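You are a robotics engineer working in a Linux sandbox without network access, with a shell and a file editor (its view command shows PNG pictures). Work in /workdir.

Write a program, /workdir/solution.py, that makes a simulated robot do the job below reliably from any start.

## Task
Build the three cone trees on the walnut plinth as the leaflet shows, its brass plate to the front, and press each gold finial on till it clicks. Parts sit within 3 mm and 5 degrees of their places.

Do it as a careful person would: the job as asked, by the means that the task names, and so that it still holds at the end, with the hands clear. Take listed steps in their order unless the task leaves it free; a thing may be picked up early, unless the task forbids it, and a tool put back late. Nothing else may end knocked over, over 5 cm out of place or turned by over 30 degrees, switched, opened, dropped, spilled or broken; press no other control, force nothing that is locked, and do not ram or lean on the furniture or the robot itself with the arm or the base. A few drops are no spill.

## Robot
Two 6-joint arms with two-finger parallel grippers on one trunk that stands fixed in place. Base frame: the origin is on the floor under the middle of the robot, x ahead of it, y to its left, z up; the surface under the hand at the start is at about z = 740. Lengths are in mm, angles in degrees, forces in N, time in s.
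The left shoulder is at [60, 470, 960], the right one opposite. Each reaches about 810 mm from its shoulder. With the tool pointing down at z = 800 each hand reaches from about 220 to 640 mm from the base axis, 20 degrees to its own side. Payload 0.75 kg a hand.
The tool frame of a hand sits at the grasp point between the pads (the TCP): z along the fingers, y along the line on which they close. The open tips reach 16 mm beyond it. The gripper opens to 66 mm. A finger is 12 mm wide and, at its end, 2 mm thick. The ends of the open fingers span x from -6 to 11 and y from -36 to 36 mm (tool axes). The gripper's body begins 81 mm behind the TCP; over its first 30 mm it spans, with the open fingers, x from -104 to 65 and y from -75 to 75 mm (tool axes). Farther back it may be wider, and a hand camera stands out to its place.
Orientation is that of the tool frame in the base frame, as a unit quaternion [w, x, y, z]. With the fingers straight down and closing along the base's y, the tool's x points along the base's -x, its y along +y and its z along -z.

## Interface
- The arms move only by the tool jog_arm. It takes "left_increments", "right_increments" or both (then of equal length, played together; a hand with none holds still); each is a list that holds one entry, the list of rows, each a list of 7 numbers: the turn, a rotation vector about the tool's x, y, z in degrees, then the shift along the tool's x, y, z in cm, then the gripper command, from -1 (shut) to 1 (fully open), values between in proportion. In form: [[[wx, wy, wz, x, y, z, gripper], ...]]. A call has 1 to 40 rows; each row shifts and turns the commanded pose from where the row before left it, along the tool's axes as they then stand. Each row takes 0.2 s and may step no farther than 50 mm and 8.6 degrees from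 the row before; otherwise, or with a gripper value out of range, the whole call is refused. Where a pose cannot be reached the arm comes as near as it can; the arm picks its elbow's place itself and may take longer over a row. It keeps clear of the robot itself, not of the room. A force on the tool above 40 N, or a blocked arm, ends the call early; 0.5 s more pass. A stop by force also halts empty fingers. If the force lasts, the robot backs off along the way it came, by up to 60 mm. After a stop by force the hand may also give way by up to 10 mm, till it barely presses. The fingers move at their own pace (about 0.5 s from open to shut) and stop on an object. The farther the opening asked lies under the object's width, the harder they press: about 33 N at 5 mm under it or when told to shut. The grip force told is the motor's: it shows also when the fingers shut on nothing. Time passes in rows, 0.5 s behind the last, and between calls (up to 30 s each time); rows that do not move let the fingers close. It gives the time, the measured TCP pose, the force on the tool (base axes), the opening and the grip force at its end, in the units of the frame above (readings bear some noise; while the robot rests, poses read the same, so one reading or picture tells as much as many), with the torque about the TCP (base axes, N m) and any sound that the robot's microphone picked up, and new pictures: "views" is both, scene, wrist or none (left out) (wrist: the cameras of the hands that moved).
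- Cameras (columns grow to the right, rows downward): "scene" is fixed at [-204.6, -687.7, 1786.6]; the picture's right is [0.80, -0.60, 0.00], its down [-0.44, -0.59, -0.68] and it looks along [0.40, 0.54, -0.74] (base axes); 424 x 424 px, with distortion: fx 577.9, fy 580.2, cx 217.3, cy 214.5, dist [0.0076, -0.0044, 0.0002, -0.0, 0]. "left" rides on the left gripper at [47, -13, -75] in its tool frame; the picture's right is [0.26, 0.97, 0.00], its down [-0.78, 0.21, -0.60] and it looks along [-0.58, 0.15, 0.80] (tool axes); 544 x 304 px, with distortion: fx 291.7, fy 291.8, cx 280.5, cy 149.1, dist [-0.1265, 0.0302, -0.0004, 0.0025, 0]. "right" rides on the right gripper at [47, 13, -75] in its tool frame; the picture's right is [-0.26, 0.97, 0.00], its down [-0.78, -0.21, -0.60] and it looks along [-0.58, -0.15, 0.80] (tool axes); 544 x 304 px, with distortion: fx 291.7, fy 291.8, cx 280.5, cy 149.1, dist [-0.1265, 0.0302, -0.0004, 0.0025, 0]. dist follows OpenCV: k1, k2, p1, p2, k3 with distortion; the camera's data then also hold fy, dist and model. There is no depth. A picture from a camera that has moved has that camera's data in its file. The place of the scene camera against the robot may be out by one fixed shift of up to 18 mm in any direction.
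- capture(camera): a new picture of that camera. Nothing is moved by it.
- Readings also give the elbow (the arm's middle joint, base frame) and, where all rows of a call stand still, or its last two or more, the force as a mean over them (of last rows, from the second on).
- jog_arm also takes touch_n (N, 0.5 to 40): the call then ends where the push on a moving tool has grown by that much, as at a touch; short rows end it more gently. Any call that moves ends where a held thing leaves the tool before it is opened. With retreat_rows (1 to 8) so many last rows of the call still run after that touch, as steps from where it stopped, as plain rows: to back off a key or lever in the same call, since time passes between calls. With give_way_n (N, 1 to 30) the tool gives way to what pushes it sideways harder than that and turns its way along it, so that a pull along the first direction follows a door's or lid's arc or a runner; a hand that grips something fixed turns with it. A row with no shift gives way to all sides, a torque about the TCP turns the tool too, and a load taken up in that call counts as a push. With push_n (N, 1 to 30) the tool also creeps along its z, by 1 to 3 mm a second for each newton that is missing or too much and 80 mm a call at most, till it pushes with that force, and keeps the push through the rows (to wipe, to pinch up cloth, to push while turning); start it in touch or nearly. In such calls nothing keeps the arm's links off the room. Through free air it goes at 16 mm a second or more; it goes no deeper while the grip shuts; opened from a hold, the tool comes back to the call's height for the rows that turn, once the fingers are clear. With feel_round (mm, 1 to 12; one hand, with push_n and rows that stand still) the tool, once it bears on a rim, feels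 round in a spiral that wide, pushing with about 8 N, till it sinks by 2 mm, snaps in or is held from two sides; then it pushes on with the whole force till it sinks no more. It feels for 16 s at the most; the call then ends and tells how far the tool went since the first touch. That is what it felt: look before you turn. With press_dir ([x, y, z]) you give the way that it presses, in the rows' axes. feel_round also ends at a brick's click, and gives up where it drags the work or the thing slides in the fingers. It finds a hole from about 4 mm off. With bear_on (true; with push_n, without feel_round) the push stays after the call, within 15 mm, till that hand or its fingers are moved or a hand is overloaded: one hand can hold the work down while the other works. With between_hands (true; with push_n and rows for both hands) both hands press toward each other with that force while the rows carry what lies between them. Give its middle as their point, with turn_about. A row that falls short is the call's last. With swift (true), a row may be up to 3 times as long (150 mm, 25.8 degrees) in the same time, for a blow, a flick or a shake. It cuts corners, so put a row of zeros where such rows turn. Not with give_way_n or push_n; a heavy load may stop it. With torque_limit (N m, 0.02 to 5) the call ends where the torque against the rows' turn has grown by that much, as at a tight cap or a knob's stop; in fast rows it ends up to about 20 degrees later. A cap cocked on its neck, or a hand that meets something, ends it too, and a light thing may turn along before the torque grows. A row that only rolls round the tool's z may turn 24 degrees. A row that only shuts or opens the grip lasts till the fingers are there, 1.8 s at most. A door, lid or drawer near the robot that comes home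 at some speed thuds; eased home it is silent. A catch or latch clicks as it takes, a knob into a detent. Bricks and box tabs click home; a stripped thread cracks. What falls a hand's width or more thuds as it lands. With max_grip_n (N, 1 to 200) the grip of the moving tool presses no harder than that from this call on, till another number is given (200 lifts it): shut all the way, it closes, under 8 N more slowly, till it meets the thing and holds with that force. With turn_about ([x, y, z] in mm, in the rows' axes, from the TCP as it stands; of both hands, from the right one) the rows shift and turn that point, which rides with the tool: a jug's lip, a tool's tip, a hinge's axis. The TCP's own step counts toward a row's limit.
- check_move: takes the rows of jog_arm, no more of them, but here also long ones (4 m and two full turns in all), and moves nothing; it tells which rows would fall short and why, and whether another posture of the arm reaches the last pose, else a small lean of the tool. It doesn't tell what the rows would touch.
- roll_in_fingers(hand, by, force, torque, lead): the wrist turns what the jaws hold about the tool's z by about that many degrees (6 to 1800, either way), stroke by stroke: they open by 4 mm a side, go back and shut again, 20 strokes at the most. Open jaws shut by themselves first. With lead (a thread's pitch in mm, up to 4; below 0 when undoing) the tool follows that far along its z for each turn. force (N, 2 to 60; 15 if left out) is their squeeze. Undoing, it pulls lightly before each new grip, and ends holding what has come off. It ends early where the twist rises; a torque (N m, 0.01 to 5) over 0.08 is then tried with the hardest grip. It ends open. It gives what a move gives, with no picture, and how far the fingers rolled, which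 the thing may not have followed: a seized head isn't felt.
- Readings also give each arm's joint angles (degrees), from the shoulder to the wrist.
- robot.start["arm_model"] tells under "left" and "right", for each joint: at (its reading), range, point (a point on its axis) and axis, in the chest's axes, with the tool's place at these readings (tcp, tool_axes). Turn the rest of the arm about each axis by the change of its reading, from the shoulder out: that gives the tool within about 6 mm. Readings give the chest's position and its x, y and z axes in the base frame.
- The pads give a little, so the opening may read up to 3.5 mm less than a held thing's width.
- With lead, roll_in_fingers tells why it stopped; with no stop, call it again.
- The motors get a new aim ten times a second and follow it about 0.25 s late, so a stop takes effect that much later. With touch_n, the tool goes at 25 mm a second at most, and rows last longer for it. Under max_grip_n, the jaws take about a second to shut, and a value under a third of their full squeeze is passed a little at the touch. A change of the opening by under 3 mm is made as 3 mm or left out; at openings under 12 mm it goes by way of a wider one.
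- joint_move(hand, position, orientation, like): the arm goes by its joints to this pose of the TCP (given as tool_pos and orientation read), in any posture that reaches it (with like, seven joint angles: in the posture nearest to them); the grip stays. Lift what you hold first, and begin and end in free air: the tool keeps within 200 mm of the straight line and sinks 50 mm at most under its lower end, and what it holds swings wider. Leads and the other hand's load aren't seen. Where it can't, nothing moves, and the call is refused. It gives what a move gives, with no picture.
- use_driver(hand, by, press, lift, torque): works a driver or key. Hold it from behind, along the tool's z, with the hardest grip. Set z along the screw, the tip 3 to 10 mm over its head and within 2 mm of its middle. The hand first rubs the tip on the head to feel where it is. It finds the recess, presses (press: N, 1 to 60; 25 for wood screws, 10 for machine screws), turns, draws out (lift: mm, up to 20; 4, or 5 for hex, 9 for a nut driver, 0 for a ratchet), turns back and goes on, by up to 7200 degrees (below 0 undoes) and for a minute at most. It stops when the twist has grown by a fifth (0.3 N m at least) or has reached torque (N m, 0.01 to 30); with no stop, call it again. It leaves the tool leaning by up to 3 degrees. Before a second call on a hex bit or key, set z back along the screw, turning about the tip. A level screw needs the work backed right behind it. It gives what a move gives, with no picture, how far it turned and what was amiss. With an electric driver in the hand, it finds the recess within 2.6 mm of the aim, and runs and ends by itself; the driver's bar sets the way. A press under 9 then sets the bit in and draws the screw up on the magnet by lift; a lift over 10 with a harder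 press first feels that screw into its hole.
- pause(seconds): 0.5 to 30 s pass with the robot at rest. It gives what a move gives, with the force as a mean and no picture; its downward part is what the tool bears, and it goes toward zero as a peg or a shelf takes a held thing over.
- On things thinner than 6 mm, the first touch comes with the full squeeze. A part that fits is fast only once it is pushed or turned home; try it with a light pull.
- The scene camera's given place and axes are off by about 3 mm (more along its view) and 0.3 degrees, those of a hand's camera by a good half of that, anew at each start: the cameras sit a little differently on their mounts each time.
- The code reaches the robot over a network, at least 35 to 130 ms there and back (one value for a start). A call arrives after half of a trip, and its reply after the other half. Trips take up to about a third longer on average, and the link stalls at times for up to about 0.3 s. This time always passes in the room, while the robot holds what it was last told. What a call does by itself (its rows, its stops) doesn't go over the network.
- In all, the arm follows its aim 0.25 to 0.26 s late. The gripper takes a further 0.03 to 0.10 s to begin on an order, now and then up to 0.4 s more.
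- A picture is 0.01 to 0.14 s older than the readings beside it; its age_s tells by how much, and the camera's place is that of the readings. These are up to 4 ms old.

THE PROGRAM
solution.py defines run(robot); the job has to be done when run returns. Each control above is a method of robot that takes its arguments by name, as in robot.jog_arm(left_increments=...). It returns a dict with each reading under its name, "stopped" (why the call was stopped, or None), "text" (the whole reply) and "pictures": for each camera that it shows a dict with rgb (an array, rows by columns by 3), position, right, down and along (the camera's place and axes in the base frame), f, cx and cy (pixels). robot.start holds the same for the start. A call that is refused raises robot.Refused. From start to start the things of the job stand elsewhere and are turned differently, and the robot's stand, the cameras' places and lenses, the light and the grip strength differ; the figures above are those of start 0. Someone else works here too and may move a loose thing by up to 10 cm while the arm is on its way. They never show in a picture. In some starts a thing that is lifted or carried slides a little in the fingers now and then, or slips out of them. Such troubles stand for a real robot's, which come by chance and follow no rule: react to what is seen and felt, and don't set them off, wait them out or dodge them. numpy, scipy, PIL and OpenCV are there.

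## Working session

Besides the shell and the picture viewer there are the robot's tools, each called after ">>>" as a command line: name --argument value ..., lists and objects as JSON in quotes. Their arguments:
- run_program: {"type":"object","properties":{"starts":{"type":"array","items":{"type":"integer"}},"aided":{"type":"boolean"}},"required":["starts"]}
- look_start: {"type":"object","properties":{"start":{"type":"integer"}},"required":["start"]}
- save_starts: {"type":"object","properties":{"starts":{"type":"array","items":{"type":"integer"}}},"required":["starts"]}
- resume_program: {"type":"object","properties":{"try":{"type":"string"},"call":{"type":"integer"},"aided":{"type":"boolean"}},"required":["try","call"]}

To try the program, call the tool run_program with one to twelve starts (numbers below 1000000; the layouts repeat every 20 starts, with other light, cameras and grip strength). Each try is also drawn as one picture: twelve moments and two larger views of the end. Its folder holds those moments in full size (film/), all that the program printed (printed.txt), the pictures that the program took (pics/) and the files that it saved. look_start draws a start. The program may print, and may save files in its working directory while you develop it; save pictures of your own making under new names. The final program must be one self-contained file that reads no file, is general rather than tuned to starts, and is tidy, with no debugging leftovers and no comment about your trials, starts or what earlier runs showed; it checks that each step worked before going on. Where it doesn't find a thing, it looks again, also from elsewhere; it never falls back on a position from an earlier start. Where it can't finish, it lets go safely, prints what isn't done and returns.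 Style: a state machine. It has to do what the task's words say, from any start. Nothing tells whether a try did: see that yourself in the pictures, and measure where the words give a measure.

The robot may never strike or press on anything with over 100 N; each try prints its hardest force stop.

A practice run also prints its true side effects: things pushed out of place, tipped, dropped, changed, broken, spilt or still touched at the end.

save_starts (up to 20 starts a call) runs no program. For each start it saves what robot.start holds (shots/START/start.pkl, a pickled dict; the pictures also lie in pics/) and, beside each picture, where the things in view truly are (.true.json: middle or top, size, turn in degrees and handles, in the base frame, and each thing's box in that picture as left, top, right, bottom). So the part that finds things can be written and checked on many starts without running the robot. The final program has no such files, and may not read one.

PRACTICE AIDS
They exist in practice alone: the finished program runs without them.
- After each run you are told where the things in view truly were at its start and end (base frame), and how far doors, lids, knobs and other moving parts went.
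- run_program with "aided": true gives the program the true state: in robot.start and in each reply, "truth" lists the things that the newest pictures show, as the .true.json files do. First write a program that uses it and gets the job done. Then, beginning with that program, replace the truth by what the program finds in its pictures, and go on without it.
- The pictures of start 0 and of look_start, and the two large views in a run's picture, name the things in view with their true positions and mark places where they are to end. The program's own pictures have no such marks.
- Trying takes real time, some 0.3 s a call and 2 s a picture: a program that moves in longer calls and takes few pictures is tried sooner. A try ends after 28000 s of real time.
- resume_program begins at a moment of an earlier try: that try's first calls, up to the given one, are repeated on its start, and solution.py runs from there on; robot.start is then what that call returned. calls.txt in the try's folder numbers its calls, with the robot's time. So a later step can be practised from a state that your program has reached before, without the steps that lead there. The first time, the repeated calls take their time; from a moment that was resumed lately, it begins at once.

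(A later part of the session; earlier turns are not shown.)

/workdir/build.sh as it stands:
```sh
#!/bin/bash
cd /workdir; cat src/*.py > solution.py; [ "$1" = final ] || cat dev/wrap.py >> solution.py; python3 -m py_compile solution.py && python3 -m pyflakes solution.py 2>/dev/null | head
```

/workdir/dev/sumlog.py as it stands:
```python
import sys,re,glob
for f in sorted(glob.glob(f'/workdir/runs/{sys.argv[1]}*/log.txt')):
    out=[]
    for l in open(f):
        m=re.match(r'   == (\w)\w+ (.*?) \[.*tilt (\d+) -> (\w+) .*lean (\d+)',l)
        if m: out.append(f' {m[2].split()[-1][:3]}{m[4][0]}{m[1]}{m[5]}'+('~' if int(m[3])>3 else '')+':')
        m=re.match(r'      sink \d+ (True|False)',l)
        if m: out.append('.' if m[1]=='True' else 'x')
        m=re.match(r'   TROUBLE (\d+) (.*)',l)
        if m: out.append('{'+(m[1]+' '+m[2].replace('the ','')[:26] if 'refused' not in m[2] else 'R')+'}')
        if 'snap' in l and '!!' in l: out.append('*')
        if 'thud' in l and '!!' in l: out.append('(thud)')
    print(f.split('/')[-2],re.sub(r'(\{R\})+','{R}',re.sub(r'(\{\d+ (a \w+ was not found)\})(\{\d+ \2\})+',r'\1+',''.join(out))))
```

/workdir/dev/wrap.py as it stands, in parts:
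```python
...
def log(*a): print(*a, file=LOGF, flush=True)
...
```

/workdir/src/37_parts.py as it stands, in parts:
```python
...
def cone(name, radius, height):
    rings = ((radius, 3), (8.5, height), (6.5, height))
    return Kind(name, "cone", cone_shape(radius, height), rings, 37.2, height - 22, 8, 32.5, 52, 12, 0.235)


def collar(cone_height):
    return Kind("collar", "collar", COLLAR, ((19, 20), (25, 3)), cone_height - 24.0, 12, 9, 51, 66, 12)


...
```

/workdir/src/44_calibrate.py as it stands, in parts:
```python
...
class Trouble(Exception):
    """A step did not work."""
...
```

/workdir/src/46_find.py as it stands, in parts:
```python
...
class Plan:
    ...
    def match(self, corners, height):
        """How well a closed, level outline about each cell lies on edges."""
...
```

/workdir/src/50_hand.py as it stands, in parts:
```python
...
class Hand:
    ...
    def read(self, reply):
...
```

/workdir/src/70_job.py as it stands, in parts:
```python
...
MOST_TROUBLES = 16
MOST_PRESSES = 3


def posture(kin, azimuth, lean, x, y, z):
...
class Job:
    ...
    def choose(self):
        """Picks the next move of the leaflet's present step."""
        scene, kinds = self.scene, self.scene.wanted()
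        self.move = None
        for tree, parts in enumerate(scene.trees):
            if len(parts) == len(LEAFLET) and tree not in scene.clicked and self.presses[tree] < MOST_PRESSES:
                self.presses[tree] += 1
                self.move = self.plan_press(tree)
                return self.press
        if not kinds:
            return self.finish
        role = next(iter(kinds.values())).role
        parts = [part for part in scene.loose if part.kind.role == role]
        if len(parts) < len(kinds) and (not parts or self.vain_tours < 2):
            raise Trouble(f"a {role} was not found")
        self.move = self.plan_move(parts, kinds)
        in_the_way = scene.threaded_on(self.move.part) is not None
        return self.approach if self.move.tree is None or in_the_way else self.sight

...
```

>>> run_program --starts '[41,43,45,52,48,56,42,44]' --aided true

```text
start 41: the program ran to its end; ended at 383 s after 229 calls; force stops 0; side effects: none; picture: runs/025_start41/film.png
truly, at the start (base frame, mm): medium rod middle [540.0, -180.0, 832.0], turned -90.0 degrees; wooden spool middle [300.0, 63.0, 763.0], turned 36.0 degrees; medium disc middle [290.0, 135.0, 756.0], turned -90.0 degrees; striped tree cone middle [396.0, -339.0, 796.0], turned 51.0 degrees; daisy collar middle [522.0, 321.0, 756.0], turned -114.0 degrees; long rod middle [540.0, -40.0, 842.0], turned -90.0 degrees; wooden spool middle [497.0, -162.0, 763.0], turned 142.0 degrees; large disc middle [547.0, 199.0, 756.0], turned 17.0 degrees; paisley tree cone middle [525.0, -365.0, 806.0], turned -20.0 degrees; daisy collar middle [351.0, 335.0, 756.0], turned 63.0 degrees; short rod middle [540.0, -110.0, 822.0], turned -90.0 degrees; wooden spool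 middle [314.0, -187.0, 763.0], turned 26.0 degrees; small disc middle [410.0, 175.0, 756.0], turned 44.0 degrees; brocade tree cone middle [290.0, -365.0, 786.0], turned 50.0 degrees; daisy collar middle [540.0, 107.0, 756.0], turned -8.0 degrees; gold finial middle [483.0, -479.0, 757.0], turned 51.0 degrees
truly, at the end (base frame, mm): medium rod middle [540.0, -180.0, 832.0], turned -90.0 degrees; wooden spool middle [232.0, -373.0, 763.0], turned 77.0 degrees; medium disc middle [295.0, 11.0, 756.0], turned -108.0 degrees; striped tree cone middle [404.0, -346.0, 796.0], turned 53.0 degrees; daisy collar middle [456.0, 320.0, 756.0], turned -108.0 degrees; long rod middle [370.0, -328.0, 767.0], turned 176.0 degrees; wooden spool middle [497.0, -162.0, 763.0], turned 142.0 degrees; large disc middle [275.0, 28.0, 770.0], turned 69.0 degrees; paisley tree cone middle [333.0, -383.0, 768.0], turned -3.0 degrees; daisy collar middle [351.0, 335.0, 756.0], turned 63.0 degrees; short rod middle [540.0, -110.0, 822.0], turned -90.0 degrees; wooden spool middle [314.0, -187.0, 763.0], turned 26.0 degrees; small disc middle [410.0, 175.0, 756.0], turned 44.0 degrees; brocade tree cone middle [283.0, -367.0, 786.0], turned 48.0 degrees; daisy collar middle [352.0, 97.0, 756.0], turned -43.0 degrees; gold finial middle [483.0, -479.0, 757.0], turned 51.0 degrees
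built [0, 0, 0] calls 229 cpu 29 MB 248

start 43: the program ran to its end; ended at 397 s after 240 calls; force stops 0; side effects: tr cone0 broken; picture: runs/025_start43/film.png
truly, at the start (base frame, mm): medium rod middle [590.0, -80.0, 832.0], turned -90.0 degrees; wooden spool middle [598.0, 172.0, 763.0], turned 2.0 degrees; medium disc middle [340.0, 235.0, 756.0], turned -90.0 degrees; striped tree cone middle [455.0, -265.0, 796.0], turned -90.0 degrees; daisy collar middle [555.0, 360.0, 756.0], turned -90.0 degrees; long rod middle [590.0, 60.0, 842.0], turned -90.0 degrees; wooden spool middle [373.0, 168.0, 763.0], turned 89.0 degrees; large disc middle [606.0, 250.0, 756.0], turned 75.0 degrees; paisley tree cone middle [578.0, -285.0, 806.0], turned 120.0 degrees; daisy collar middle [466.0, 390.0, 756.0], turned -45.0 degrees; short rod middle [590.0, -10.0, 822.0], turned -90.0 degrees; wooden spool middle [504.0, 193.0, 763.0], turned 157.0 degrees; small disc middle [473.0, 267.0, 756.0], turned -73.0 degrees; brocade tree cone middle [364.0, -281.0, 786.0], turned -2.0 degrees; daisy collar middle [369.0, 333.0, 756.0], turned -2.0 degrees; gold finial middle [545.0, -380.0, 761.0], turned -90.0 degrees
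truly, at the end (base frame, mm): medium rod middle [590.0, -80.0, 832.0], turned -90.0 degrees; wooden spool middle [461.0, 8.0, 791.0], turned 22.0 degrees; medium disc middle [340.0, 235.0, 756.0], turned -90.0 degrees; striped tree cone middle [279.0, 23.0, 796.0], turned -63.0 degrees; daisy collar middle [327.0, 79.0, 756.0], turned -120.0 degrees; long rod middle [891.0, 370.0, 745.0], turned 16.0 degrees; wooden spool middle [373.0, 168.0, 763.0], turned 89.0 degrees; large disc middle [452.0, 209.0, 756.0], turned 52.0 degrees; paisley tree cone middle [364.0, 28.0, 806.0], turned -163.0 degrees; daisy collar middle [347.0, 113.0, 766.0], turned -45.0 degrees; short rod middle [590.0, -10.0, 822.0], turned -90.0 degrees; wooden spool middle [505.0, 192.0, 763.0], turned 158.0 degrees; small disc middle [428.0, -7.0, 802.0], turned 174.0 degrees; brocade tree cone middle [364.0, -281.0, 786.0], turned -2.0 degrees; daisy collar middle [369.0, 333.0, 756.0], turned -2.0 degrees; gold finial middle [354.0, -174.0, 756.0], turned -82.0 degrees
built [0, 0, 0] calls 240 cpu 29 MB 249

start 45: the program ran to its end; ended at 429 s after 241 calls; force stops 0; side effects: tr cone1 broken; tr rod1 is still touched; picture: runs/025_start45/film.png
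truly, at the start (base frame, mm): medium rod middle [490.0, -30.0, 832.0], turned -90.0 degrees; wooden spool middle [462.0, -107.0, 763.0], turned -128.0 degrees; medium disc middle [240.0, 285.0, 756.0], turned -90.0 degrees; striped tree cone middle [355.0, -215.0, 796.0], turned -90.0 degrees; daisy collar middle [523.0, 427.0, 756.0], turned -9.0 degrees; long rod middle [490.0, 110.0, 842.0], turned -90.0 degrees; wooden spool middle [468.0, 190.0, 763.0], turned -71.0 degrees; large disc middle [480.0, 309.0, 756.0], turned 28.0 degrees; paisley tree cone middle [485.0, -243.0, 806.0], turned -136.0 degrees; daisy collar middle [372.0, 473.0, 756.0], turned -124.0 degrees; short rod middle [490.0, 40.0, 822.0], turned -90.0 degrees; wooden spool middle [248.0, -41.0, 763.0], turned 17.0 degrees; small disc middle [371.0, 324.0, 756.0], turned -120.0 degrees; brocade tree cone middle [268.0, -223.0, 786.0], turned -124.0 degrees; daisy collar middle [265.0, 412.0, 756.0], turned -102.0 degrees; gold finial middle [445.0, -330.0, 761.0], turned -90.0 degrees
truly, at the end (base frame, mm): medium rod middle [490.0, -30.0, 832.0], turned -90.0 degrees; wooden spool middle [436.0, -76.0, 763.0], turned 107.0 degrees; medium disc middle [240.0, 285.0, 756.0], turned -90.0 degrees; striped tree cone middle [194.0, -250.0, 765.0], turned -2.0 degrees; daisy collar middle [396.0, 249.0, 756.0], turned -136.0 degrees; long rod middle [237.0, 221.0, 793.0], turned -18.0 degrees; wooden spool middle [468.0, 190.0, 763.0], turned -71.0 degrees; large disc middle [322.0, 277.0, 756.0], turned 12.0 degrees; paisley tree cone middle [276.0, -321.0, 806.0], turned -100.0 degrees; daisy collar middle [290.0, -51.0, 787.0], turned 168.0 degrees; short rod middle [490.0, 40.0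, 822.0], turned -90.0 degrees; wooden spool middle [248.0, -41.0, 763.0], turned 17.0 degrees; small disc middle [366.0, 302.0, 760.0], turned 128.0 degrees; brocade tree cone middle [268.0, -222.0, 786.0], turned -123.0 degrees; daisy collar middle [265.0, 412.0, 756.0], turned -102.0 degrees; gold finial middle [446.0, -4.0, 761.0], turned -119.0 degrees
built [0, 0, 0] calls 241 cpu 29 MB 249

start 52: the program ran to its end; ended at 362 s after 214 calls; force stops 1, the hardest at 48 N; side effects: none; picture: runs/025_start52/film.png
truly, at the start (base frame, mm): medium rod middle [490.0, -80.0, 832.0], turned -90.0 degrees; wooden spool middle [230.0, 90.0, 763.0], turned -90.0 degrees; medium disc middle [270.0, 209.0, 756.0], turned 106.0 degrees; striped tree cone middle [355.0, -265.0, 796.0], turned -90.0 degrees; daisy collar middle [472.0, 365.0, 756.0], turned -176.0 degrees; long rod middle [490.0, 60.0, 842.0], turned -90.0 degrees; wooden spool middle [446.0, -37.0, 763.0], turned 155.0 degrees; large disc middle [508.0, 269.0, 756.0], turned -21.0 degrees; paisley tree cone middle [475.0, -265.0, 806.0], turned -20.0 degrees; daisy collar middle [368.0, 428.0, 756.0], turned -27.0 degrees; short rod middle [490.0, -10.0, 822.0], turned -90.0 degrees; wooden spool middle [274.0, -41.0, 763.0], turned 88.0 degrees; small disc middle [378.0, 206.0, 756.0], turned -101.0 degrees; brocade tree cone middle [240.0, -265.0, 786.0], turned 50.0 degrees; daisy collar middle [267.0, 398.0, 756.0], turned -171.0 degrees; gold finial middle [432.0, -370.0, 757.0], turned -52.0 degrees
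truly, at the end (base frame, mm): medium rod middle [490.0, -80.0, 832.0], turned -90.0 degrees; wooden spool middle [230.0, 90.0, 763.0], turned -90.0 degrees; medium disc middle [270.0, 209.0, 756.0], turned 106.0 degrees; striped tree cone middle [355.0, -265.0, 796.0], turned -90.0 degrees; daisy collar middle [365.0, 117.0, 784.0], turned 134.0 degrees; long rod middle [429.0, 221.0, 751.0], turned -155.0 degrees; wooden spool middle [407.0, -303.0, 763.0], turned 180.0 degrees; large disc middle [279.0, 88.0, 771.0], turned -28.0 degrees; paisley tree cone middle [454.0, -206.0, 806.0], turned -20.0 degrees; daisy collar middle [391.0, 209.0, 761.0], turned -138.0 degrees; short rod middle [490.0, -10.0, 822.0], turned -90.0 degrees; wooden spool middle [274.0, -41.0, 763.0], turned 87.0 degrees; small disc middle [391.0, 202.0, 756.0], turned -101.0 degrees; brocade tree cone middle [240.0, -265.0, 786.0], turned 50.0 degrees; daisy collar middle [267.0, 398.0, 756.0], turned -171.0 degrees; gold finial middle [432.0, -370.0, 757.0], turned -52.0 degrees
built [0, 0, 0] calls 214 cpu 31 MB 249

start 48: the program ran to its end; ended at 385 s after 231 calls; force stops 1, the hardest at 43 N; side effects: none; picture: runs/025_start48/film.png
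truly, at the start (base frame, mm): medium rod middle [490.0, -80.0, 832.0], turned -90.0 degrees; wooden spool middle [448.0, 13.0, 763.0], turned 95.0 degrees; medium disc middle [240.0, 235.0, 756.0], turned -90.0 degrees; striped tree cone middle [359.0, -245.0, 796.0], turned 129.0 degrees; daisy collar middle [459.0, 401.0, 756.0], turned -84.0 degrees; long rod middle [490.0, 60.0, 842.0], turned -90.0 degrees; wooden spool middle [508.0, -146.0, 763.0], turned 153.0 degrees; large disc middle [519.0, 250.0, 756.0], turned -40.0 degrees; paisley tree cone middle [475.0, -265.0, 806.0], turned -20.0 degrees; daisy collar middle [311.0, 324.0, 756.0], turned -155.0 degrees; short rod middle [490.0, -10.0, 822.0], turned -90.0 degrees; wooden spool middle [230.0, -50.0, 763.0], turned -90.0 degrees; small disc middle [356.0, 209.0, 756.0], turned -107.0 degrees; brocade tree cone middle [259.0, -252.0, 786.0], turned -175.0 degrees; daisy collar middle [359.0, 446.0, 755.0], turned -39.0 degrees; gold finial middle [445.0, -380.0, 761.0], turned -90.0 degrees
truly, at the end (base frame, mm): medium rod middle [490.0, -80.0, 832.0], turned -90.0 degrees; wooden spool middle [448.0, 13.0, 763.0], turned 95.0 degrees; medium disc middle [240.0, 235.0, 756.0], turned -90.0 degrees; striped tree cone middle [332.0, -1.0, 824.0], turned 47.0 degrees; daisy collar middle [328.0, 231.0, 759.0], turned -42.0 degrees; long rod middle [382.0, 123.0, 779.0], turned -147.0 degrees; wooden spool middle [443.0, -144.0, 763.0], turned 152.0 degrees; large disc middle [428.0, 242.0, 756.0], turned 0.0 degrees; paisley tree cone middle [425.0, -254.0, 767.0], turned 38.0 degrees; daisy collar middle [311.0, 324.0, 756.0], turned -155.0 degrees; short rod middle [490.0, -10.0, 822.0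], turned -90.0 degrees; wooden spool middle [230.0, -50.0, 763.0], turned -90.0 degrees; small disc middle [357.0, 207.0, 756.0], turned -107.0 degrees; brocade tree cone middle [259.0, -252.0, 786.0], turned -175.0 degrees; daisy collar middle [444.0, 276.0, 765.0], turned -155.0 degrees; gold finial middle [424.0, -119.0, 756.0], turned 142.0 degrees
built [0, 0, 0] calls 231 cpu 31 MB 248

start 56: the program ran to its end; ended at 389 s after 228 calls; force stops 0; side effects: tr cone0 broken; picture: runs/025_start56/film.png
truly, at the start (base frame, mm): medium rod middle [490.0, -30.0, 832.0], turned -90.0 degrees; wooden spool middle [251.0, 212.0, 763.0], turned -29.0 degrees; medium disc middle [240.0, 285.0, 756.0], turned -90.0 degrees; striped tree cone middle [367.0, -199.0, 796.0], turned 44.0 degrees; daisy collar middle [493.0, 486.0, 756.0], turned 18.0 degrees; long rod middle [490.0, 110.0, 842.0], turned -90.0 degrees; wooden spool middle [261.0, 102.0, 763.0], turned -19.0 degrees; large disc middle [472.0, 330.0, 756.0], turned 98.0 degrees; paisley tree cone middle [475.0, -215.0, 806.0], turned -20.0 degrees; daisy collar middle [378.0, 373.0, 756.0], turned -47.0 degrees; short rod middle [490.0, 40.0, 822.0], turned -90.0 degrees; wooden spool middle [230.0, 0.0, 763.0], turned -90.0 degrees; small disc middle [340.0, 275.0, 756.0], turned 29.0 degrees; brocade tree cone middle [277.0, -216.0, 786.0], turned 2.0 degrees; daisy collar middle [339.0, 477.0, 756.0], turned 13.0 degrees; gold finial middle [440.0, -347.0, 757.0], turned -104.0 degrees
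truly, at the end (base frame, mm): medium rod middle [490.0, -30.0, 832.0], turned -90.0 degrees; wooden spool middle [251.0, 212.0, 763.0], turned -29.0 degrees; medium disc middle [240.0, 285.0, 756.0], turned -90.0 degrees; striped tree cone middle [368.0, -200.0, 796.0], turned 43.0 degrees; daisy collar middle [366.0, 278.0, 766.0], turned 57.0 degrees; long rod middle [533.0, 223.0, 751.0], turned -64.0 degrees; wooden spool middle [275.0, 91.0, 763.0], turned -107.0 degrees; large disc middle [359.0, 137.0, 784.0], turned 111.0 degrees; paisley tree cone middle [201.0, -107.0, 768.0], turned 34.0 degrees; daisy collar middle [451.0, 242.0, 756.0], turned -40.0 degrees; short rod middle [490.0, 40.0, 822.0], turned -90.0 degrees; wooden spool middle [228.0, 2.0, 763.0], turned -90.0 degrees; small disc middle [340.0, 275.0, 756.0], turned 29.0 degrees; brocade tree cone middle [277.0, -216.0, 786.0], turned 2.0 degrees; daisy collar middle [339.0, 477.0, 756.0], turned 13.0 degrees; gold finial middle [440.0, -347.0, 757.0], turned -104.0 degrees
built [0, 0, 0] calls 228 cpu 29 MB 249

start 42: the program ran to its end; ended at 389 s after 242 calls; force stops 0; side effects: none; picture: runs/025_start42/film.png
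truly, at the start (base frame, mm): medium rod middle [540.0, -130.0, 832.0], turned -90.0 degrees; wooden spool middle [295.0, 52.0, 763.0], turned 178.0 degrees; medium disc middle [290.0, 185.0, 756.0], turned -90.0 degrees; striped tree cone middle [405.0, -315.0, 796.0], turned -90.0 degrees; daisy collar middle [511.0, 363.0, 756.0], turned -4.0 degrees; long rod middle [540.0, 10.0, 842.0], turned -90.0 degrees; wooden spool middle [302.0, -169.0, 763.0], turned -150.0 degrees; large disc middle [538.0, 167.0, 756.0], turned -123.0 degrees; paisley tree cone middle [525.0, -315.0, 806.0], turned -20.0 degrees; daisy collar middle [417.0, 343.0, 756.0], turned 151.0 degrees; short rod middle [540.0, -60.0, 822.0], turned -90.0 degrees; wooden spool middle [312.0, -35.0, 763.0], turned 20.0 degrees; small disc middle [571.0, 276.0, 756.0], turned -112.0 degrees; brocade tree cone middle [290.0, -315.0, 786.0], turned 50.0 degrees; daisy collar middle [330.0, 322.0, 756.0], turned 78.0 degrees; gold finial middle [476.0, -415.0, 757.0], turned 108.0 degrees
truly, at the end (base frame, mm): wooden spool middle [293.0, 64.0, 763.0], turned -162.0 degrees; medium disc middle [290.0, 185.0, 756.0], turned -90.0 degrees; striped tree cone middle [493.0, -110.0, 773.0], turned 174.0 degrees; daisy collar middle [337.0, -80.0, 769.0], turned -112.0 degrees; long rod middle [383.0, 223.0, 751.0], turned 9.0 degrees; wooden spool middle [302.0, -169.0, 763.0], turned -150.0 degrees; large disc middle [447.0, 31.0, 784.0], turned -131.0 degrees; paisley tree cone middle [368.0, 11.0, 768.0], turned 2.0 degrees; daisy collar middle [470.0, 156.0, 756.0], turned 37.0 degrees; wooden spool middle [415.0, 209.0, 763.0], turned 15.0 degrees; small disc middle [367.0, -51.0, 793.0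], turned -143.0 degrees; brocade tree cone middle [290.0, -315.0, 786.0], turned 50.0 degrees; daisy collar middle [330.0, 323.0, 756.0], turned 77.0 degrees; gold finial middle [476.0, -414.0, 757.0], turned 108.0 degrees; gold finial middle [303.0, -428.0, 757.0], turned 11.0 degrees
built [0, 0, 0] calls 242 cpu 29 MB 250

start 44: the program ran to its end; ended at 404 s after 229 calls; force stops 0; side effects: none; picture: runs/025_start44/film.png
truly, at the start (base frame, mm): medium rod middle [540.0, -30.0, 832.0], turned -90.0 degrees; wooden spool middle [298.0, 120.0, 763.0], turned -2.0 degrees; medium disc middle [290.0, 285.0, 756.0], turned -90.0 degrees; striped tree cone middle [405.0, -215.0, 796.0], turned -90.0 degrees; daisy collar middle [513.0, 451.0, 756.0], turned 31.0 degrees; long rod middle [540.0, 110.0, 842.0], turned -90.0 degrees; wooden spool middle [280.0, 70.0, 763.0], turned -90.0 degrees; large disc middle [567.0, 291.0, 756.0], turned 47.0 degrees; paisley tree cone middle [543.0, -242.0, 806.0], turned 84.0 degrees; daisy collar middle [422.0, 427.0, 756.0], turned 89.0 degrees; short rod middle [540.0, 40.0, 822.0], turned -90.0 degrees; wooden spool middle [301.0, -122.0, 763.0], turned -45.0 degrees; small disc middle [406.0, 326.0, 756.0], turned -5.0 degrees; brocade tree cone middle [290.0, -215.0, 786.0], turned 50.0 degrees; daisy collar middle [305.0, 410.0, 756.0], turned -90.0 degrees; gold finial middle [495.0, -330.0, 761.0], turned -90.0 degrees
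truly, at the end (base frame, mm): medium rod middle [540.0, -30.0, 832.0], turned -90.0 degrees; wooden spool middle [407.0, -171.0, 763.0], turned -127.0 degrees; medium disc middle [290.0, 285.0, 756.0], turned -90.0 degrees; striped tree cone middle [436.0, -226.0, 796.0], turned -95.0 degrees; long rod middle [311.0, 125.0, 777.0], turned -138.0 degrees; wooden spool middle [280.0, 70.0, 763.0], turned -90.0 degrees; large disc middle [342.0, 161.0, 775.0], turned 50.0 degrees; paisley tree cone middle [363.0, -231.0, 768.0], turned -124.0 degrees; daisy collar middle [631.0, -105.0, 750.0], turned 34.0 degrees; short rod middle [540.0, 40.0, 822.0], turned -90.0 degrees; wooden spool middle [301.0, -122.0, 763.0], turned -45.0 degrees; small disc middle [297.0, 250.0, 766.0], turned 100.0 degrees; brocade tree cone middle [286.0, -217.0, 786.0], turned 51.0 degrees; daisy collar middle [305.0, 410.0, 756.0], turned -90.0 degrees; gold finial middle [273.0, -483.0, 751.0], turned 61.0 degrees; gold finial middle [392.0, -333.0, 757.0], turned -27.0 degrees
built [0, 0, 0] calls 229 cpu 28 MB 248
```

```bash
cd /workdir; for s in 41 42 43 44 45 48 52 56; do echo "--- $s"; grep -E "^==|force|DROP|TROUBLE|!!" runs/025_start$s/log.txt | awk '{printf "%s |", $0} END {print ""}' | sed 's/  */ /g; s/==/\n==/g' | grep -E "cone|collar|TROUBLE" | cut -c1-260; done
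```

```text
--- 41
== right paisley cone | force 32.9 29.4 | DROP [ 383.3 -301.4 875.4] 12.074184526689027 |
== left collar | force 32.9 50.2 | DROP [358.3 97.6 913.5] 10.801643661582348 | !! 84 None ['heard: thud'] |
== left collar | force 33.7 49.9 | DROP [460.6 321.1 955.9] 7.566433597241775 | !! 159 None ['heard: thud'] |
== right striped cone | TROUBLE 177 the striped cone is no longer where it was |
--- 42
== right paisley cone | force 30.2 30.2 | DROP [325.9 47.7 867.9] 3.216832405761182 |
== left collar | force 30.1 50.0 | DROP [378.4 -44.6 918.1] 8.821618765112518 |
== left collar | force 29.8 49.3 | DROP [474.8 159.5 891.3] 6.819405927687711 | !! 162 None ['heard: thud'] |
== right striped cone | force 30.5 30.6 | DROP [466. -9.3 890.6] 5.029902222845431 | !! 193 None ['heard: thud'] |
--- 43
== right paisley cone | force 30.3 28.9 | DROP [373.1 52.1 874.2] 6.6290702232943 | !! 65 None ['heard: thud'] |
== left collar | force 33.1 49.2 | DROP [339.9 80.7 879.8] 12.974390892183195 | !! 83 None ['heard: thud'] |
== left collar | force 32.7 49.2 | DROP [403.2 111. 891.7] 12.836316879279902 | !! 161 None ['heard: thud'] |
== right striped cone | !! 183 None ['heard: crack'] | force 29.0 28.1 | DROP [289.1 23.1 879.5] 33.243927051439776 | !! 192 None ['heard: thud'] |
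--- 44
== right paisley cone | force 33.1 30.4 | DROP [ 345. -128.5 900.5] 10.44025659070137 | !! 66 None ['heard: thud'] |
== left collar | force 33.2 50.4 | DROP [374.8 73. 881.5] 4.406689688494952 | !! 84 None ['heard: thud'] |
== left collar | force 33.4 49.4 | DROP [469.9 -52.1 864. ] 32.88225836083991 |
== right striped cone | TROUBLE 178 the striped cone is no longer where it was |
--- 45
== right paisley cone | force 32.9 28.9 | !! 63 None ['heard: crack'] | DROP [ 281.3 -311.3 925.9] 13.868407773757855 | !! 65 None ['heard: thud'] |
== left collar | force 33.1 49.2 | DROP [396.6 252.1 871.3] 14.920080731662383 |
== left collar | force 33.2 49.4 | DROP [290.2 -48.4 951.6] 1.1266980875713852 |
== right striped cone | force 32.9 28.9 | DROP [ 284.3 -275.8 925.1] 20.087494669084442 |
--- 48
== right paisley cone | force 31.0 29.3 | DROP [ 284.4 -212.4 875.1] 3.520918186566799 |
== left collar | force 31.3 49.3 | DROP [327.9 226.5 956.9] 25.317113640332526 | !! 84 None ['heard: thud'] |
== right spool | TROUBLE 101 the spool is no longer where it was |
== left collar | force 31.2 49.9 | DROP [444.1 268.6 878.3] 4.664669523141735 |
== left small disc | !! 161 stopped in row 2 (left hand): the force on the tool passed its limit at 43 N (the readings are from after the stop); the commanded pose is now the measured one [] | TROUBLE 161 the left arm stopped early: stopped in row 2 (left hand
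== right striped cone | force 30.4 31.2 | DROP [351.8 -2.3 954.7] 8.892252814491588 | !! 183 None ['heard: thud'] |
--- 52
== right paisley cone | TROUBLE 51 the paisley cone is no longer where it was |
== left collar | force 32.6 49.8 | DROP [358.3 119.9 908.6] 11.329051904342963 | !! 71 None ['heard: thud'] |
== left collar | force 33.4 49.0 | DROP [376.6 213.5 910. ] 11.607200918828973 | !! 148 None ['heard: thud'] |
== left small disc | !! 156 stopped in row 2 (left hand): the force on the tool passed its limit at 48 N (the readings are from after the stop); the commanded pose is now the measured one [] | TROUBLE 156 the left arm stopped early: stopped in row 2 (left hand
== right paisley cone | TROUBLE 164 the paisley cone is no longer where it was |
--- 56
== right paisley cone | force 33.5 28.6 | DROP [349.9 28.8 860.1] 23.731323850156517 |
== left collar | force 33.5 49.4 | DROP [363.3 278.6 909. ] 2.0302555634995225 |
== left collar | force 33.2 48.9 | DROP [452.3 245.6 931.9] 6.8328371337151195 | !! 161 None ['heard: thud'] |
== left small disc | TROUBLE 164 the small disc is no longer where it was |
== right striped cone | !! 176 None ['heard: crack'] | TROUBLE 176 the fingers missed the striped cone |
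```

```bash
cd /workdir && cat > dev/t43.py <<'E'
import re,glob,sys,numpy as np
for f in sorted(glob.glob(f'/workdir/runs/{sys.argv[1]}*/log.txt')):
    cur=None; out=[]; k=0
    for l in open(f):
        m=re.match(r'\s*== (\w+) (.*?)( \[|$)',l)
        if m: cur=m[2]; prev=None; k+=1
        m=re.match(r'   (grip|held) (\d+ )?\[(.*?)\] lean (\S+).*?open (\S+)',l)
        if m:
            p=np.array(m[3].split(),float); v=np.r_[p[0],p[2],float(m[4]),float(m[5])]
            sup=re.search(r'sup (\S+)',l)
            if prev is not None:
                d=v-prev
                if np.hypot(d[0],d[1])>(2.5 if first else 1.5) or abs(d[2])>3 or abs(d[3])>.7: out.append(f'#{k} {cur} {m[2]}{"first" if first else ""} d {d.round(1)} sup {sup[1]}')
            first=prev is None; prev=v
    print(f.split('/')[-2],k); [print('    ',o) for o in out]
E
python3 dev/t43.py 025; python3 dev/t43.py 024 | head -50
```

```text
025_start41 9
     #1 paisley cone 59 first d [-3.4  2.6 -2.2  0. ] sup 0.65
025_start42 9
     #3 large disc 95 first d [-0.1  0.2  0.  -0.8] sup 0.55
025_start43 9
     #1 paisley cone 58 first d [-2.9  2.9 -1.7  0. ] sup 0.60
     #4 spool 109  d [ 0.1  0.2  0.  -1.2] sup 0.72
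     #7 collar 160  d [ 0.3  1.1 -0.6 -0.7] sup 0.81
     #9 striped cone 185 first d [-5.7  3.8 -3.5  0. ] sup 0.56
025_start44 9
025_start45 9
     #1 paisley cone 58 first d [-6.4  4.2 -2.4 -0.2] sup 0.61
     #1 paisley cone 60  d [-0.4  3.3  1.  -1.5] sup 0.76
     #2 collar 78  d [ 1.6  4.2 -1.7 -2.3] sup 0.87
     #9 striped cone 186 first d [-4.4  4.  -2.  -0.2] sup 0.75
     #9 striped cone 188  d [ 1.   1.5  0.1 -1. ] sup 0.80
025_start48 9
     #1 paisley cone 59 first d [-3.6  2.9 -1.8 -0.2] sup 0.68
025_start52 9
     #2 collar 68  d [ 0.8  1.3 -0.1 -1.3] sup 0.75
025_start56 9
     #1 paisley cone 61  d [-4.   4.4 -2.1  0. ] sup 0.63
024_start43 12
     #2 medium rod 103 first d [-3.   0.1 -0.1  0. ] sup 0.86
024_start48 35
     #19 finial 853  d [-2.  5. 11.  0.] sup 0.50
     #19 finial 861  d [  2.1  -5.4 -12.7   0. ] sup 0.70
     #19 finial 868  d [ 0.  -0.4  3.6  0. ] sup 0.67
     #19 finial 870  d [  0.4   3.2 -28.5   0. ] sup 0.56
     #19 finial 872  d [-0.1 -3.3 24.3  0. ] sup 0.58
024_start50 34
     #10 medium disc 549  d [-0.4 -0.1  3.4 -0.6] sup 0.53
024_start51 16
     #15 collar 743  d [ 1.9  0.7 -1.6 -1. ] sup 0.49
     #15 collar 770  d [ 0.3 -3.8  9.7  0.3] sup 0.56
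     #15 collar 821  d [11.1  4.  28.9  0. ] sup 0.72
     #15 collar 846  d [-2.2 -0.6 -0.3  0. ] sup 0.23
     #15 collar 848  d [ -8.5  -4.3 -27.6   0. ] sup 0.40
     #16 collar 942  d [-2.9 -4.9  6.7  0.4] sup 0.58
     #16 collar 977  d [ 1.8 -4.2  8.6  0. ] sup 0.37
     #16 collar 1022  d [ 0.9 -1.4  1.3  0. ] sup 0.38
024_start52 14
     #6 spool 254  d [ 1.3  1.3 -1.4  0. ] sup 0.82
     #9 large disc 395  d [-0.5 -0.6 -1.3 -1. ] sup 0.60
024_start56 33
     #1 medium rod 67 first d [-2.2  2.4 -0.8  0. ] sup 0.65
     #16 collar 738  d [-1.9  2.5  0.5  0. ] sup 0.64
```

```bash
cd /workdir
python3 - <<'E'
p='src/37_parts.py'; s=open(p).read()
s=s.replace("height - 22, 8, 32.5, 52, 12, 0.235)","height - 22, 8, 31.5, 52, 19, 0.235)")
s=s.replace("cone_height - 24.0, 12, 9, 51, 66, 12)","cone_height - 24.0, 12, 9, 50.5, 66, 25)")
open(p,'w').write(s)
p='src/70_job.py'; s=open(p).read()
old='''        if len(parts) < len(kinds) and (not parts or self.vain_tours < 2):
            raise Trouble(f"a {role} was not found")
'''
new='''        if len(parts) < len(kinds) and self.vain_tours < (2 if parts else MOST_TOURS):
            raise Trouble(f"a {role} was not found")
        if not parts:
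            return self.finish
'''
assert old in s; s=s.replace(old,new).replace("MOST_PRESSES = 3\n","MOST_PRESSES = 3\nMOST_TOURS = 3\n")
open(p,'w').write(s)
E
./build.sh; free -m
```

```text
               total        used        free      shared  buff/cache   available
Mem:            3984         346        3663          13         198        3638
Swap:              0           0           0
```

>>> run_program --starts '[43,45,52,61,70,76]' --aided true

```text
start 43: the program ran to its end; ended at 1198 s after 868 calls; force stops 0; side effects: none; picture: runs/026_start43/film.png
truly, at the start (base frame, mm): medium rod middle [590.0, -80.0, 832.0], turned -90.0 degrees; wooden spool middle [598.0, 172.0, 763.0], turned 2.0 degrees; medium disc middle [340.0, 235.0, 756.0], turned -90.0 degrees; striped tree cone middle [455.0, -265.0, 796.0], turned -90.0 degrees; daisy collar middle [555.0, 360.0, 756.0], turned -90.0 degrees; long rod middle [590.0, 60.0, 842.0], turned -90.0 degrees; wooden spool middle [373.0, 168.0, 763.0], turned 89.0 degrees; large disc middle [606.0, 250.0, 756.0], turned 75.0 degrees; paisley tree cone middle [578.0, -285.0, 806.0], turned 120.0 degrees; daisy collar middle [466.0, 390.0, 756.0], turned -45.0 degrees; short rod middle [590.0, -10.0, 822.0], turned -90.0 degrees; wooden spool middle [504.0, 193.0, 763.0], turned 157.0 degrees; small disc middle [473.0, 267.0, 756.0], turned -73.0 degrees; brocade tree cone middle [364.0, -281.0, 786.0], turned -2.0 degrees; daisy collar middle [369.0, 333.0, 756.0], turned -2.0 degrees; gold finial middle [545.0, -380.0, 761.0], turned -90.0 degrees
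truly, at the end (base frame, mm): medium rod middle [457.0, 94.0, 838.0], turned -79.0 degrees; wooden spool middle [457.0, 95.0, 791.0], turned -2.0 degrees; medium disc middle [457.0, 94.0, 818.0], turned -173.0 degrees; striped tree cone middle [457.0, 92.0, 861.0], turned 12.0 degrees; daisy collar middle [457.0, 92.0, 863.0], turned -156.0 degrees; long rod middle [456.0, -11.0, 848.0], turned -101.0 degrees; wooden spool middle [456.0, -10.0, 791.0], turned 28.0 degrees; large disc middle [456.0, -10.0, 818.0], turned 35.0 degrees; paisley tree cone middle [457.0, -12.0, 871.0], turned 173.0 degrees; daisy collar middle [457.0, -12.0, 883.0], turned -177.0 degrees; short rod middle [458.0, -114.0, 828.0], turned -169.0 degrees; wooden spool middle [457.0, -114.0, 791.0], turned -107.0 degrees; small disc middle [458.0, -114.0, 818.0], turned -156.0 degrees; brocade tree cone middle [459.0, -113.0, 851.0], turned 54.0 degrees; daisy collar middle [459.0, -113.0, 843.0], turned -169.0 degrees; gold finial middle [545.0, -380.0, 761.0], turned -90.0 degrees
trouble: the collar is not on its tree
trouble: a collar was not found
trouble: a collar was not found
not done: the right tree lacks collar, finial
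not done: the middle tree lacks finial
not done: the left tree lacks finial
built [4, 5, 5] calls 868 cpu 108 MB 251

start 45: the program ran to its end; ended at 2401 s after 1471 calls; force stops 0; side effects: none; picture: runs/026_start45/film.png
truly, at the start (base frame, mm): medium rod middle [490.0, -30.0, 832.0], turned -90.0 degrees; wooden spool middle [462.0, -107.0, 763.0], turned -128.0 degrees; medium disc middle [240.0, 285.0, 756.0], turned -90.0 degrees; striped tree cone middle [355.0, -215.0, 796.0], turned -90.0 degrees; daisy collar middle [523.0, 427.0, 756.0], turned -9.0 degrees; long rod middle [490.0, 110.0, 842.0], turned -90.0 degrees; wooden spool middle [468.0, 190.0, 763.0], turned -71.0 degrees; large disc middle [480.0, 309.0, 756.0], turned 28.0 degrees; paisley tree cone middle [485.0, -243.0, 806.0], turned -136.0 degrees; daisy collar middle [372.0, 473.0, 756.0], turned -124.0 degrees; short rod middle [490.0, 40.0, 822.0], turned -90.0 degrees; wooden spool middle [248.0, -41.0, 763.0], turned 17.0 degrees; small disc middle [371.0, 324.0, 756.0], turned -120.0 degrees; brocade tree cone middle [268.0, -223.0, 786.0], turned -124.0 degrees; daisy collar middle [265.0, 412.0, 756.0], turned -102.0 degrees; gold finial middle [445.0, -330.0, 761.0], turned -90.0 degrees
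truly, at the end (base frame, mm): medium rod middle [355.0, 144.0, 838.0], turned -95.0 degrees; medium disc middle [356.0, 144.0, 818.0], turned 89.0 degrees; striped tree cone middle [357.0, 145.0, 861.0], turned -157.0 degrees; daisy collar middle [358.0, -70.0, 843.0], turned -110.0 degrees; long rod middle [356.0, 37.0, 848.0], turned -102.0 degrees; wooden spool middle [355.0, 144.0, 791.0], turned -119.0 degrees; large disc middle [355.0, 37.0, 818.0], turned -54.0 degrees; paisley tree cone middle [356.0, 37.0, 871.0], turned -135.0 degrees; daisy collar middle [356.0, 37.0, 882.0], turned 98.0 degrees; short rod middle [357.0, -68.0, 828.0], turned -123.0 degrees; wooden spool middle [356.0, -67.0, 791.0], turned -1.0 degrees; small disc middle [357.0, -68.0, 818.0], turned 130.0 degrees; brocade tree cone middle [358.0, -70.0, 851.0], turned -159.0 degrees; daisy collar middle [354.0, 39.0, 898.0], turned -132.0 degrees; gold finial middle [445.0, -330.0, 761.0], turned -90.0 degrees; gold finial middle [337.0, -337.0, 757.0], turned 6.0 degrees
trouble: the fingers missed the spool
trouble: a place is out of the left arm's reach
trouble: a collar was not found
trouble: the collar did not go all the way down
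trouble: the collar did not go all the way down
trouble: the collar has slipped
trouble: a place is out of the left arm's reach
trouble: the collar did not go all the way down
trouble: the collar did not go all the way down
trouble: the collar has slipped
trouble: a place is out of the left arm's reach
trouble: the collar did not go all the way down
trouble: the collar did not go all the way down
trouble: the collar has slid in the fingers
trouble: a place is out of the left arm's reach
not done: the right tree lacks finial
not done: the middle tree lacks collar, finial
not done: the left tree lacks collar, finial
built [5, 4, 4] calls 1471 cpu 270 MB 299

start 52: the program ran to its end; ended at 1187 s after 894 calls; force stops 0; side effects: none; picture: runs/026_start52/film.png
truly, at the start (base frame, mm): medium rod middle [490.0, -80.0, 832.0], turned -90.0 degrees; wooden spool middle [230.0, 90.0, 763.0], turned -90.0 degrees; medium disc middle [270.0, 209.0, 756.0], turned 106.0 degrees; striped tree cone middle [355.0, -265.0, 796.0], turned -90.0 degrees; daisy collar middle [472.0, 365.0, 756.0], turned -176.0 degrees; long rod middle [490.0, 60.0, 842.0], turned -90.0 degrees; wooden spool middle [446.0, -37.0, 763.0], turned 155.0 degrees; large disc middle [508.0, 269.0, 756.0], turned -21.0 degrees; paisley tree cone middle [475.0, -265.0, 806.0], turned -20.0 degrees; daisy collar middle [368.0, 428.0, 756.0], turned -27.0 degrees; short rod middle [490.0, -10.0, 822.0], turned -90.0 degrees; wooden spool middle [274.0, -41.0, 763.0], turned 88.0 degrees; small disc middle [378.0, 206.0, 756.0], turned -101.0 degrees; brocade tree cone middle [240.0, -265.0, 786.0], turned 50.0 degrees; daisy collar middle [267.0, 398.0, 756.0], turned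 -171.0 degrees; gold finial middle [432.0, -370.0, 757.0], turned -52.0 degrees
truly, at the end (base frame, mm): wooden spool middle [354.0, -9.0, 791.0], turned 168.0 degrees; medium disc middle [355.0, 96.0, 818.0], turned -113.0 degrees; striped tree cone middle [356.0, 95.0, 861.0], turned 23.0 degrees; daisy collar middle [354.0, -11.0, 883.0], turned 28.0 degrees; wooden spool middle [355.0, 96.0, 791.0], turned 48.0 degrees; large disc middle [354.0, -9.0, 818.0], turned -98.0 degrees; paisley tree cone middle [354.0, -11.0, 871.0], turned -13.0 degrees; daisy collar middle [356.0, -116.0, 843.0], turned -143.0 degrees; wooden spool middle [355.0, -114.0, 791.0], turned 123.0 degrees; small disc middle [355.0, -115.0, 818.0], turned -8.0 degrees; brocade tree cone middle [356.0, -116.0, 851.0], turned 116.0 degrees; daisy collar middle [356.0, 95.0, 863.0], turned 9.0 degrees; gold finial middle [356.0, 96.0, 928.0], turned 112.0 degrees; gold finial middle [355.0, -115.0, 908.0], turned 31.0 degrees; gold finial middle [354.0, -10.0, 948.0], turned 60.0 degrees
built [6, 6, 6] calls 894 cpu 82 MB 249

start 61: the program ran to its end; ended at 1240 s after 928 calls; force stops 0; side effects: none; picture: runs/026_start61/film.png
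truly, at the start (base frame, mm): medium rod middle [540.0, -180.0, 832.0], turned -90.0 degrees; wooden spool middle [300.0, 63.0, 763.0], turned 36.0 degrees; medium disc middle [290.0, 135.0, 756.0], turned -90.0 degrees; striped tree cone middle [396.0, -339.0, 796.0], turned 51.0 degrees; daisy collar middle [522.0, 321.0, 756.0], turned -114.0 degrees; long rod middle [540.0, -40.0, 842.0], turned -90.0 degrees; wooden spool middle [497.0, -162.0, 763.0], turned 142.0 degrees; large disc middle [547.0, 199.0, 756.0], turned 17.0 degrees; paisley tree cone middle [525.0, -365.0, 806.0], turned -20.0 degrees; daisy collar middle [351.0, 335.0, 756.0], turned 63.0 degrees; short rod middle [540.0, -110.0, 822.0], turned -90.0 degrees; wooden spool middle [314.0, -187.0, 763.0], turned 26.0 degrees; small disc middle [410.0, 175.0, 756.0], turned 44.0 degrees; brocade tree cone middle [290.0, -365.0, 786.0], turned 50.0 degrees; daisy collar middle [540.0, 107.0, 756.0], turned -8.0 degrees; gold finial middle [483.0, -479.0, 757.0], turned 51.0 degrees
truly, at the end (base frame, mm): wooden spool middle [405.0, -214.0, 791.0], turned -18.0 degrees; medium disc middle [407.0, -4.0, 818.0], turned -119.0 degrees; striped tree cone middle [409.0, -5.0, 861.0], turned 109.0 degrees; daisy collar middle [409.0, -5.0, 863.0], turned -91.0 degrees; large disc middle [405.0, -109.0, 818.0], turned 93.0 degrees; paisley tree cone middle [405.0, -110.0, 871.0], turned 10.0 degrees; daisy collar middle [407.0, -213.0, 843.0], turned 16.0 degrees; wooden spool middle [405.0, -110.0, 791.0], turned 47.0 degrees; small disc middle [405.0, -214.0, 818.0], turned -84.0 degrees; brocade tree cone middle [407.0, -213.0, 851.0], turned 86.0 degrees; gold finial middle [408.0, -5.0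, 929.0], turned 80.0 degrees; gold finial middle [405.0, -111.0, 948.0], turned 64.0 degrees; gold finial middle [406.0, -214.0, 908.0], turned -7.0 degrees
not done: the left tree's finial has not clicked
built [6, 6, 6] calls 928 cpu 79 MB 275

start 70: the program ran to its end; ended at 1348 s after 988 calls; force stops 0; side effects: none; picture: runs/026_start70/film.png
truly, at the start (base frame, mm): medium rod middle [540.0, -30.0, 832.0], turned -90.0 degrees; wooden spool middle [497.0, 22.0, 763.0], turned 2.0 degrees; medium disc middle [290.0, 285.0, 756.0], turned -90.0 degrees; striped tree cone middle [405.0, -215.0, 796.0], turned -90.0 degrees; daisy collar middle [520.0, 377.0, 756.0], turned 20.0 degrees; long rod middle [540.0, 110.0, 842.0], turned -90.0 degrees; wooden spool middle [301.0, 165.0, 763.0], turned 30.0 degrees; large disc middle [499.0, 282.0, 756.0], turned -167.0 degrees; paisley tree cone middle [525.0, -215.0, 806.0], turned -20.0 degrees; daisy collar middle [431.0, 434.0, 756.0], turned 26.0 degrees; short rod middle [540.0, 40.0, 822.0], turned -90.0 degrees; wooden spool middle [569.0, -113.0, 763.0], turned -141.0 degrees; small disc middle [391.0, 330.0, 756.0], turned -173.0 degrees; brocade tree cone middle [290.0, -215.0, 786.0], turned 50.0 degrees; daisy collar middle [305.0, 410.0, 756.0], turned -90.0 degrees; gold finial middle [495.0, -330.0, 761.0], turned -90.0 degrees
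truly, at the end (base frame, mm): medium disc middle [406.0, 142.0, 818.0], turned -47.0 degrees; striped tree cone middle [405.0, 141.0, 861.0], turned -161.0 degrees; daisy collar middle [407.0, 37.0, 883.0], turned 85.0 degrees; large disc middle [405.0, 38.0, 818.0], turned -85.0 degrees; paisley tree cone middle [407.0, 37.0, 871.0], turned -22.0 degrees; daisy collar middle [407.0, -67.0, 843.0], turned 109.0 degrees; small disc middle [406.0, -67.0, 818.0], turned -81.0 degrees; brocade tree cone middle [407.0, -67.0, 851.0], turned 8.0 degrees; daisy collar middle [405.0, 141.0, 863.0], turned -42.0 degrees; gold finial middle [406.0, 38.0, 948.0], turned -92.0 degrees; gold finial middle [407.0, -67.0, 908.0], turned -103.0 degrees; gold finial middle [405.0, 141.0, 928.0], turned -174.0 degrees
trouble: the spool did not go all the way down
trouble: the spool is no longer where it was
built [6, 6, 6] calls 988 cpu 94 MB 256

start 76: the program ran to its end; ended at 1385 s after 984 calls; force stops 0; side effects: none; picture: runs/026_start76/film.png
truly, at the start (base frame, mm): medium rod middle [490.0, -30.0, 832.0], turned -90.0 degrees; wooden spool middle [251.0, 212.0, 763.0], turned -29.0 degrees; medium disc middle [240.0, 285.0, 756.0], turned -90.0 degrees; striped tree cone middle [367.0, -199.0, 796.0], turned 43.0 degrees; daisy collar middle [493.0, 486.0, 756.0], turned 18.0 degrees; long rod middle [490.0, 110.0, 842.0], turned -90.0 degrees; wooden spool middle [261.0, 102.0, 763.0], turned -19.0 degrees; large disc middle [472.0, 330.0, 756.0], turned 97.0 degrees; paisley tree cone middle [475.0, -215.0, 806.0], turned -20.0 degrees; daisy collar middle [378.0, 373.0, 756.0], turned -47.0 degrees; short rod middle [490.0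, 40.0, 822.0], turned -90.0 degrees; wooden spool middle [230.0, 0.0, 763.0], turned -90.0 degrees; small disc middle [340.0, 275.0, 756.0], turned 29.0 degrees; brocade tree cone middle [277.0, -216.0, 786.0], turned 2.0 degrees; daisy collar middle [339.0, 477.0, 756.0], turned 13.0 degrees; gold finial middle [440.0, -347.0, 757.0], turned -104.0 degrees
truly, at the end (base frame, mm): medium disc middle [354.0, 144.0, 818.0], turned -48.0 degrees; striped tree cone middle [353.0, 143.0, 861.0], turned -18.0 degrees; daisy collar middle [356.0, -68.0, 843.0], turned 0.0 degrees; wooden spool middle [355.0, -66.0, 791.0], turned 7.0 degrees; large disc middle [354.0, 39.0, 818.0], turned 179.0 degrees; paisley tree cone middle [354.0, 37.0, 871.0], turned -28.0 degrees; daisy collar middle [353.0, 143.0, 863.0], turned -12.0 degrees; wooden spool middle [354.0, 39.0, 791.0], turned 163.0 degrees; small disc middle [356.0, -66.0, 818.0], turned 128.0 degrees; brocade tree cone middle [356.0, -68.0, 851.0], turned -35.0 degrees; daisy collar middle [354.0, 37.0, 883.0], turned 44.0 degrees; gold finial middle [354.0, 144.0, 928.0], turned 114.0 degrees; gold finial middle [357.0, -68.0, 908.0], turned -111.0 degrees; gold finial middle [354.0, 38.0, 948.0], turned -138.0 degrees
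trouble: the medium rod did not go on
trouble: no room to put the medium rod in its place
trouble: no room to put the medium rod in its place
built [6, 6, 6] calls 984 cpu 99 MB 274
```

```bash
cd /workdir; cp -r src tmp/src_026; python3 dev/sumlog.py 026 | cut -c1-1400
```

```text
026_start43  rod1l35:... rod2r45:... rod0r45:... spo2l35:.... spo1l35:.... spo0l45:.... dis1l35:.... dis2l35:.xx... dis0l45:...x con1r35:.. con0r18:.. con2r45:.. col2l25:.x col1l35:.. colNl10:.. col0r35:.x{726 collar is not on its tree}{776 a collar was not found}+
026_start45  rod2r35:... rod0l35:... rod1l35:... spo2l35:.... spo0r35:.... spo1l45:{269 fingers missed spool} spoNr10:.. spo1r35:...x dis1l35:.... dis0l35:...x dis2l35:.... con1r35:.. con0r18:.. con2r45:.. col0l25:.x col1l35:.x{724 a place is out of left arm}{773 a collar was not found} col1l35:x{851 collar did not go all way }x{881 collar did not go all way }{937 collar has slipped}(thud){986 a place is out of left arm} col1l35:x{1063 collar did not go all way }x{1093 collar did not go all way }{1150 collar has slipped}(thud){1199 a place is out of left arm} col1l35:x{1277 collar did not go all way }x{1310 collar did not go all way }{1373 collar has slid in fingers}{1423 a place is out of left arm}
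026_start52  rod0l35:... rod1r35:x... rod2r35:... spo1r35:.... spo2r35:.... spoNl10:.. spo0l35:.x... dis1l35:.... dis0l35:.x... dis2l35:.xx... con1r25:.. con0r10:.. con2r35:.. col1l35:.. col0l35:.. col2l35:.x fin0r10:.. fin0r1:* fin1r35:.. fin1r6:* fin2r55~:.. fin2l0:*
026_start61  rod1l35:... rod2r35:... rod0r35:... spo0r35:.x... spo1l45:.... spo2r35:x.x... dis2r35:...x dis1l45:...x disNl10:.x dis0r35:.... con1r25:.. con2r25:.. con0r10:.. col1l35:.x col2l35:.x colNl10:.. col0r35:.x fin0r10:.. fin0r0:* fin2r55~:.. fin2r10: fin2l10: fin2r9: fin1r70~:.. fin1r1:*
026_start70  rod1l35:... rod0l35:... rod2l35:... spo0r35:.x... spo1r35:...x{263 spool did not go all way d}...x spo2l35:{337 spool is no longer where i} spoNr10:.. spo2l35:.x... dis1l35:.... dis0l35:.... dis2l35:.x... con1r35:.. con0r18:.. con2r45:.. col1l35:.x col0l35:.. col2l35:.x fin1r25:.. fin1l5:* fin0r10:.. fin0r0:* fin2r45:.. fin2l1:*
026_start76  rod2r35:xxxxxxx{146 medium rod did not go on}{150 no room to put medium rod }{199 no room to put medium rod }... rod2r35:... rod0l35:... rod1l35:... spo0r35:.... spo1r35:.... spo2l35:.... dis1l35:.... dis0l35:.... dis2l35:.... con1r35:.. con0r18:.. con2r45:.. col0l25:.x col1l35:.. col2l35:.. fin0r10:.. fin0r0:* fin1r18:.. fin1l2:* fin2r55~:.. fin2l1:*
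```

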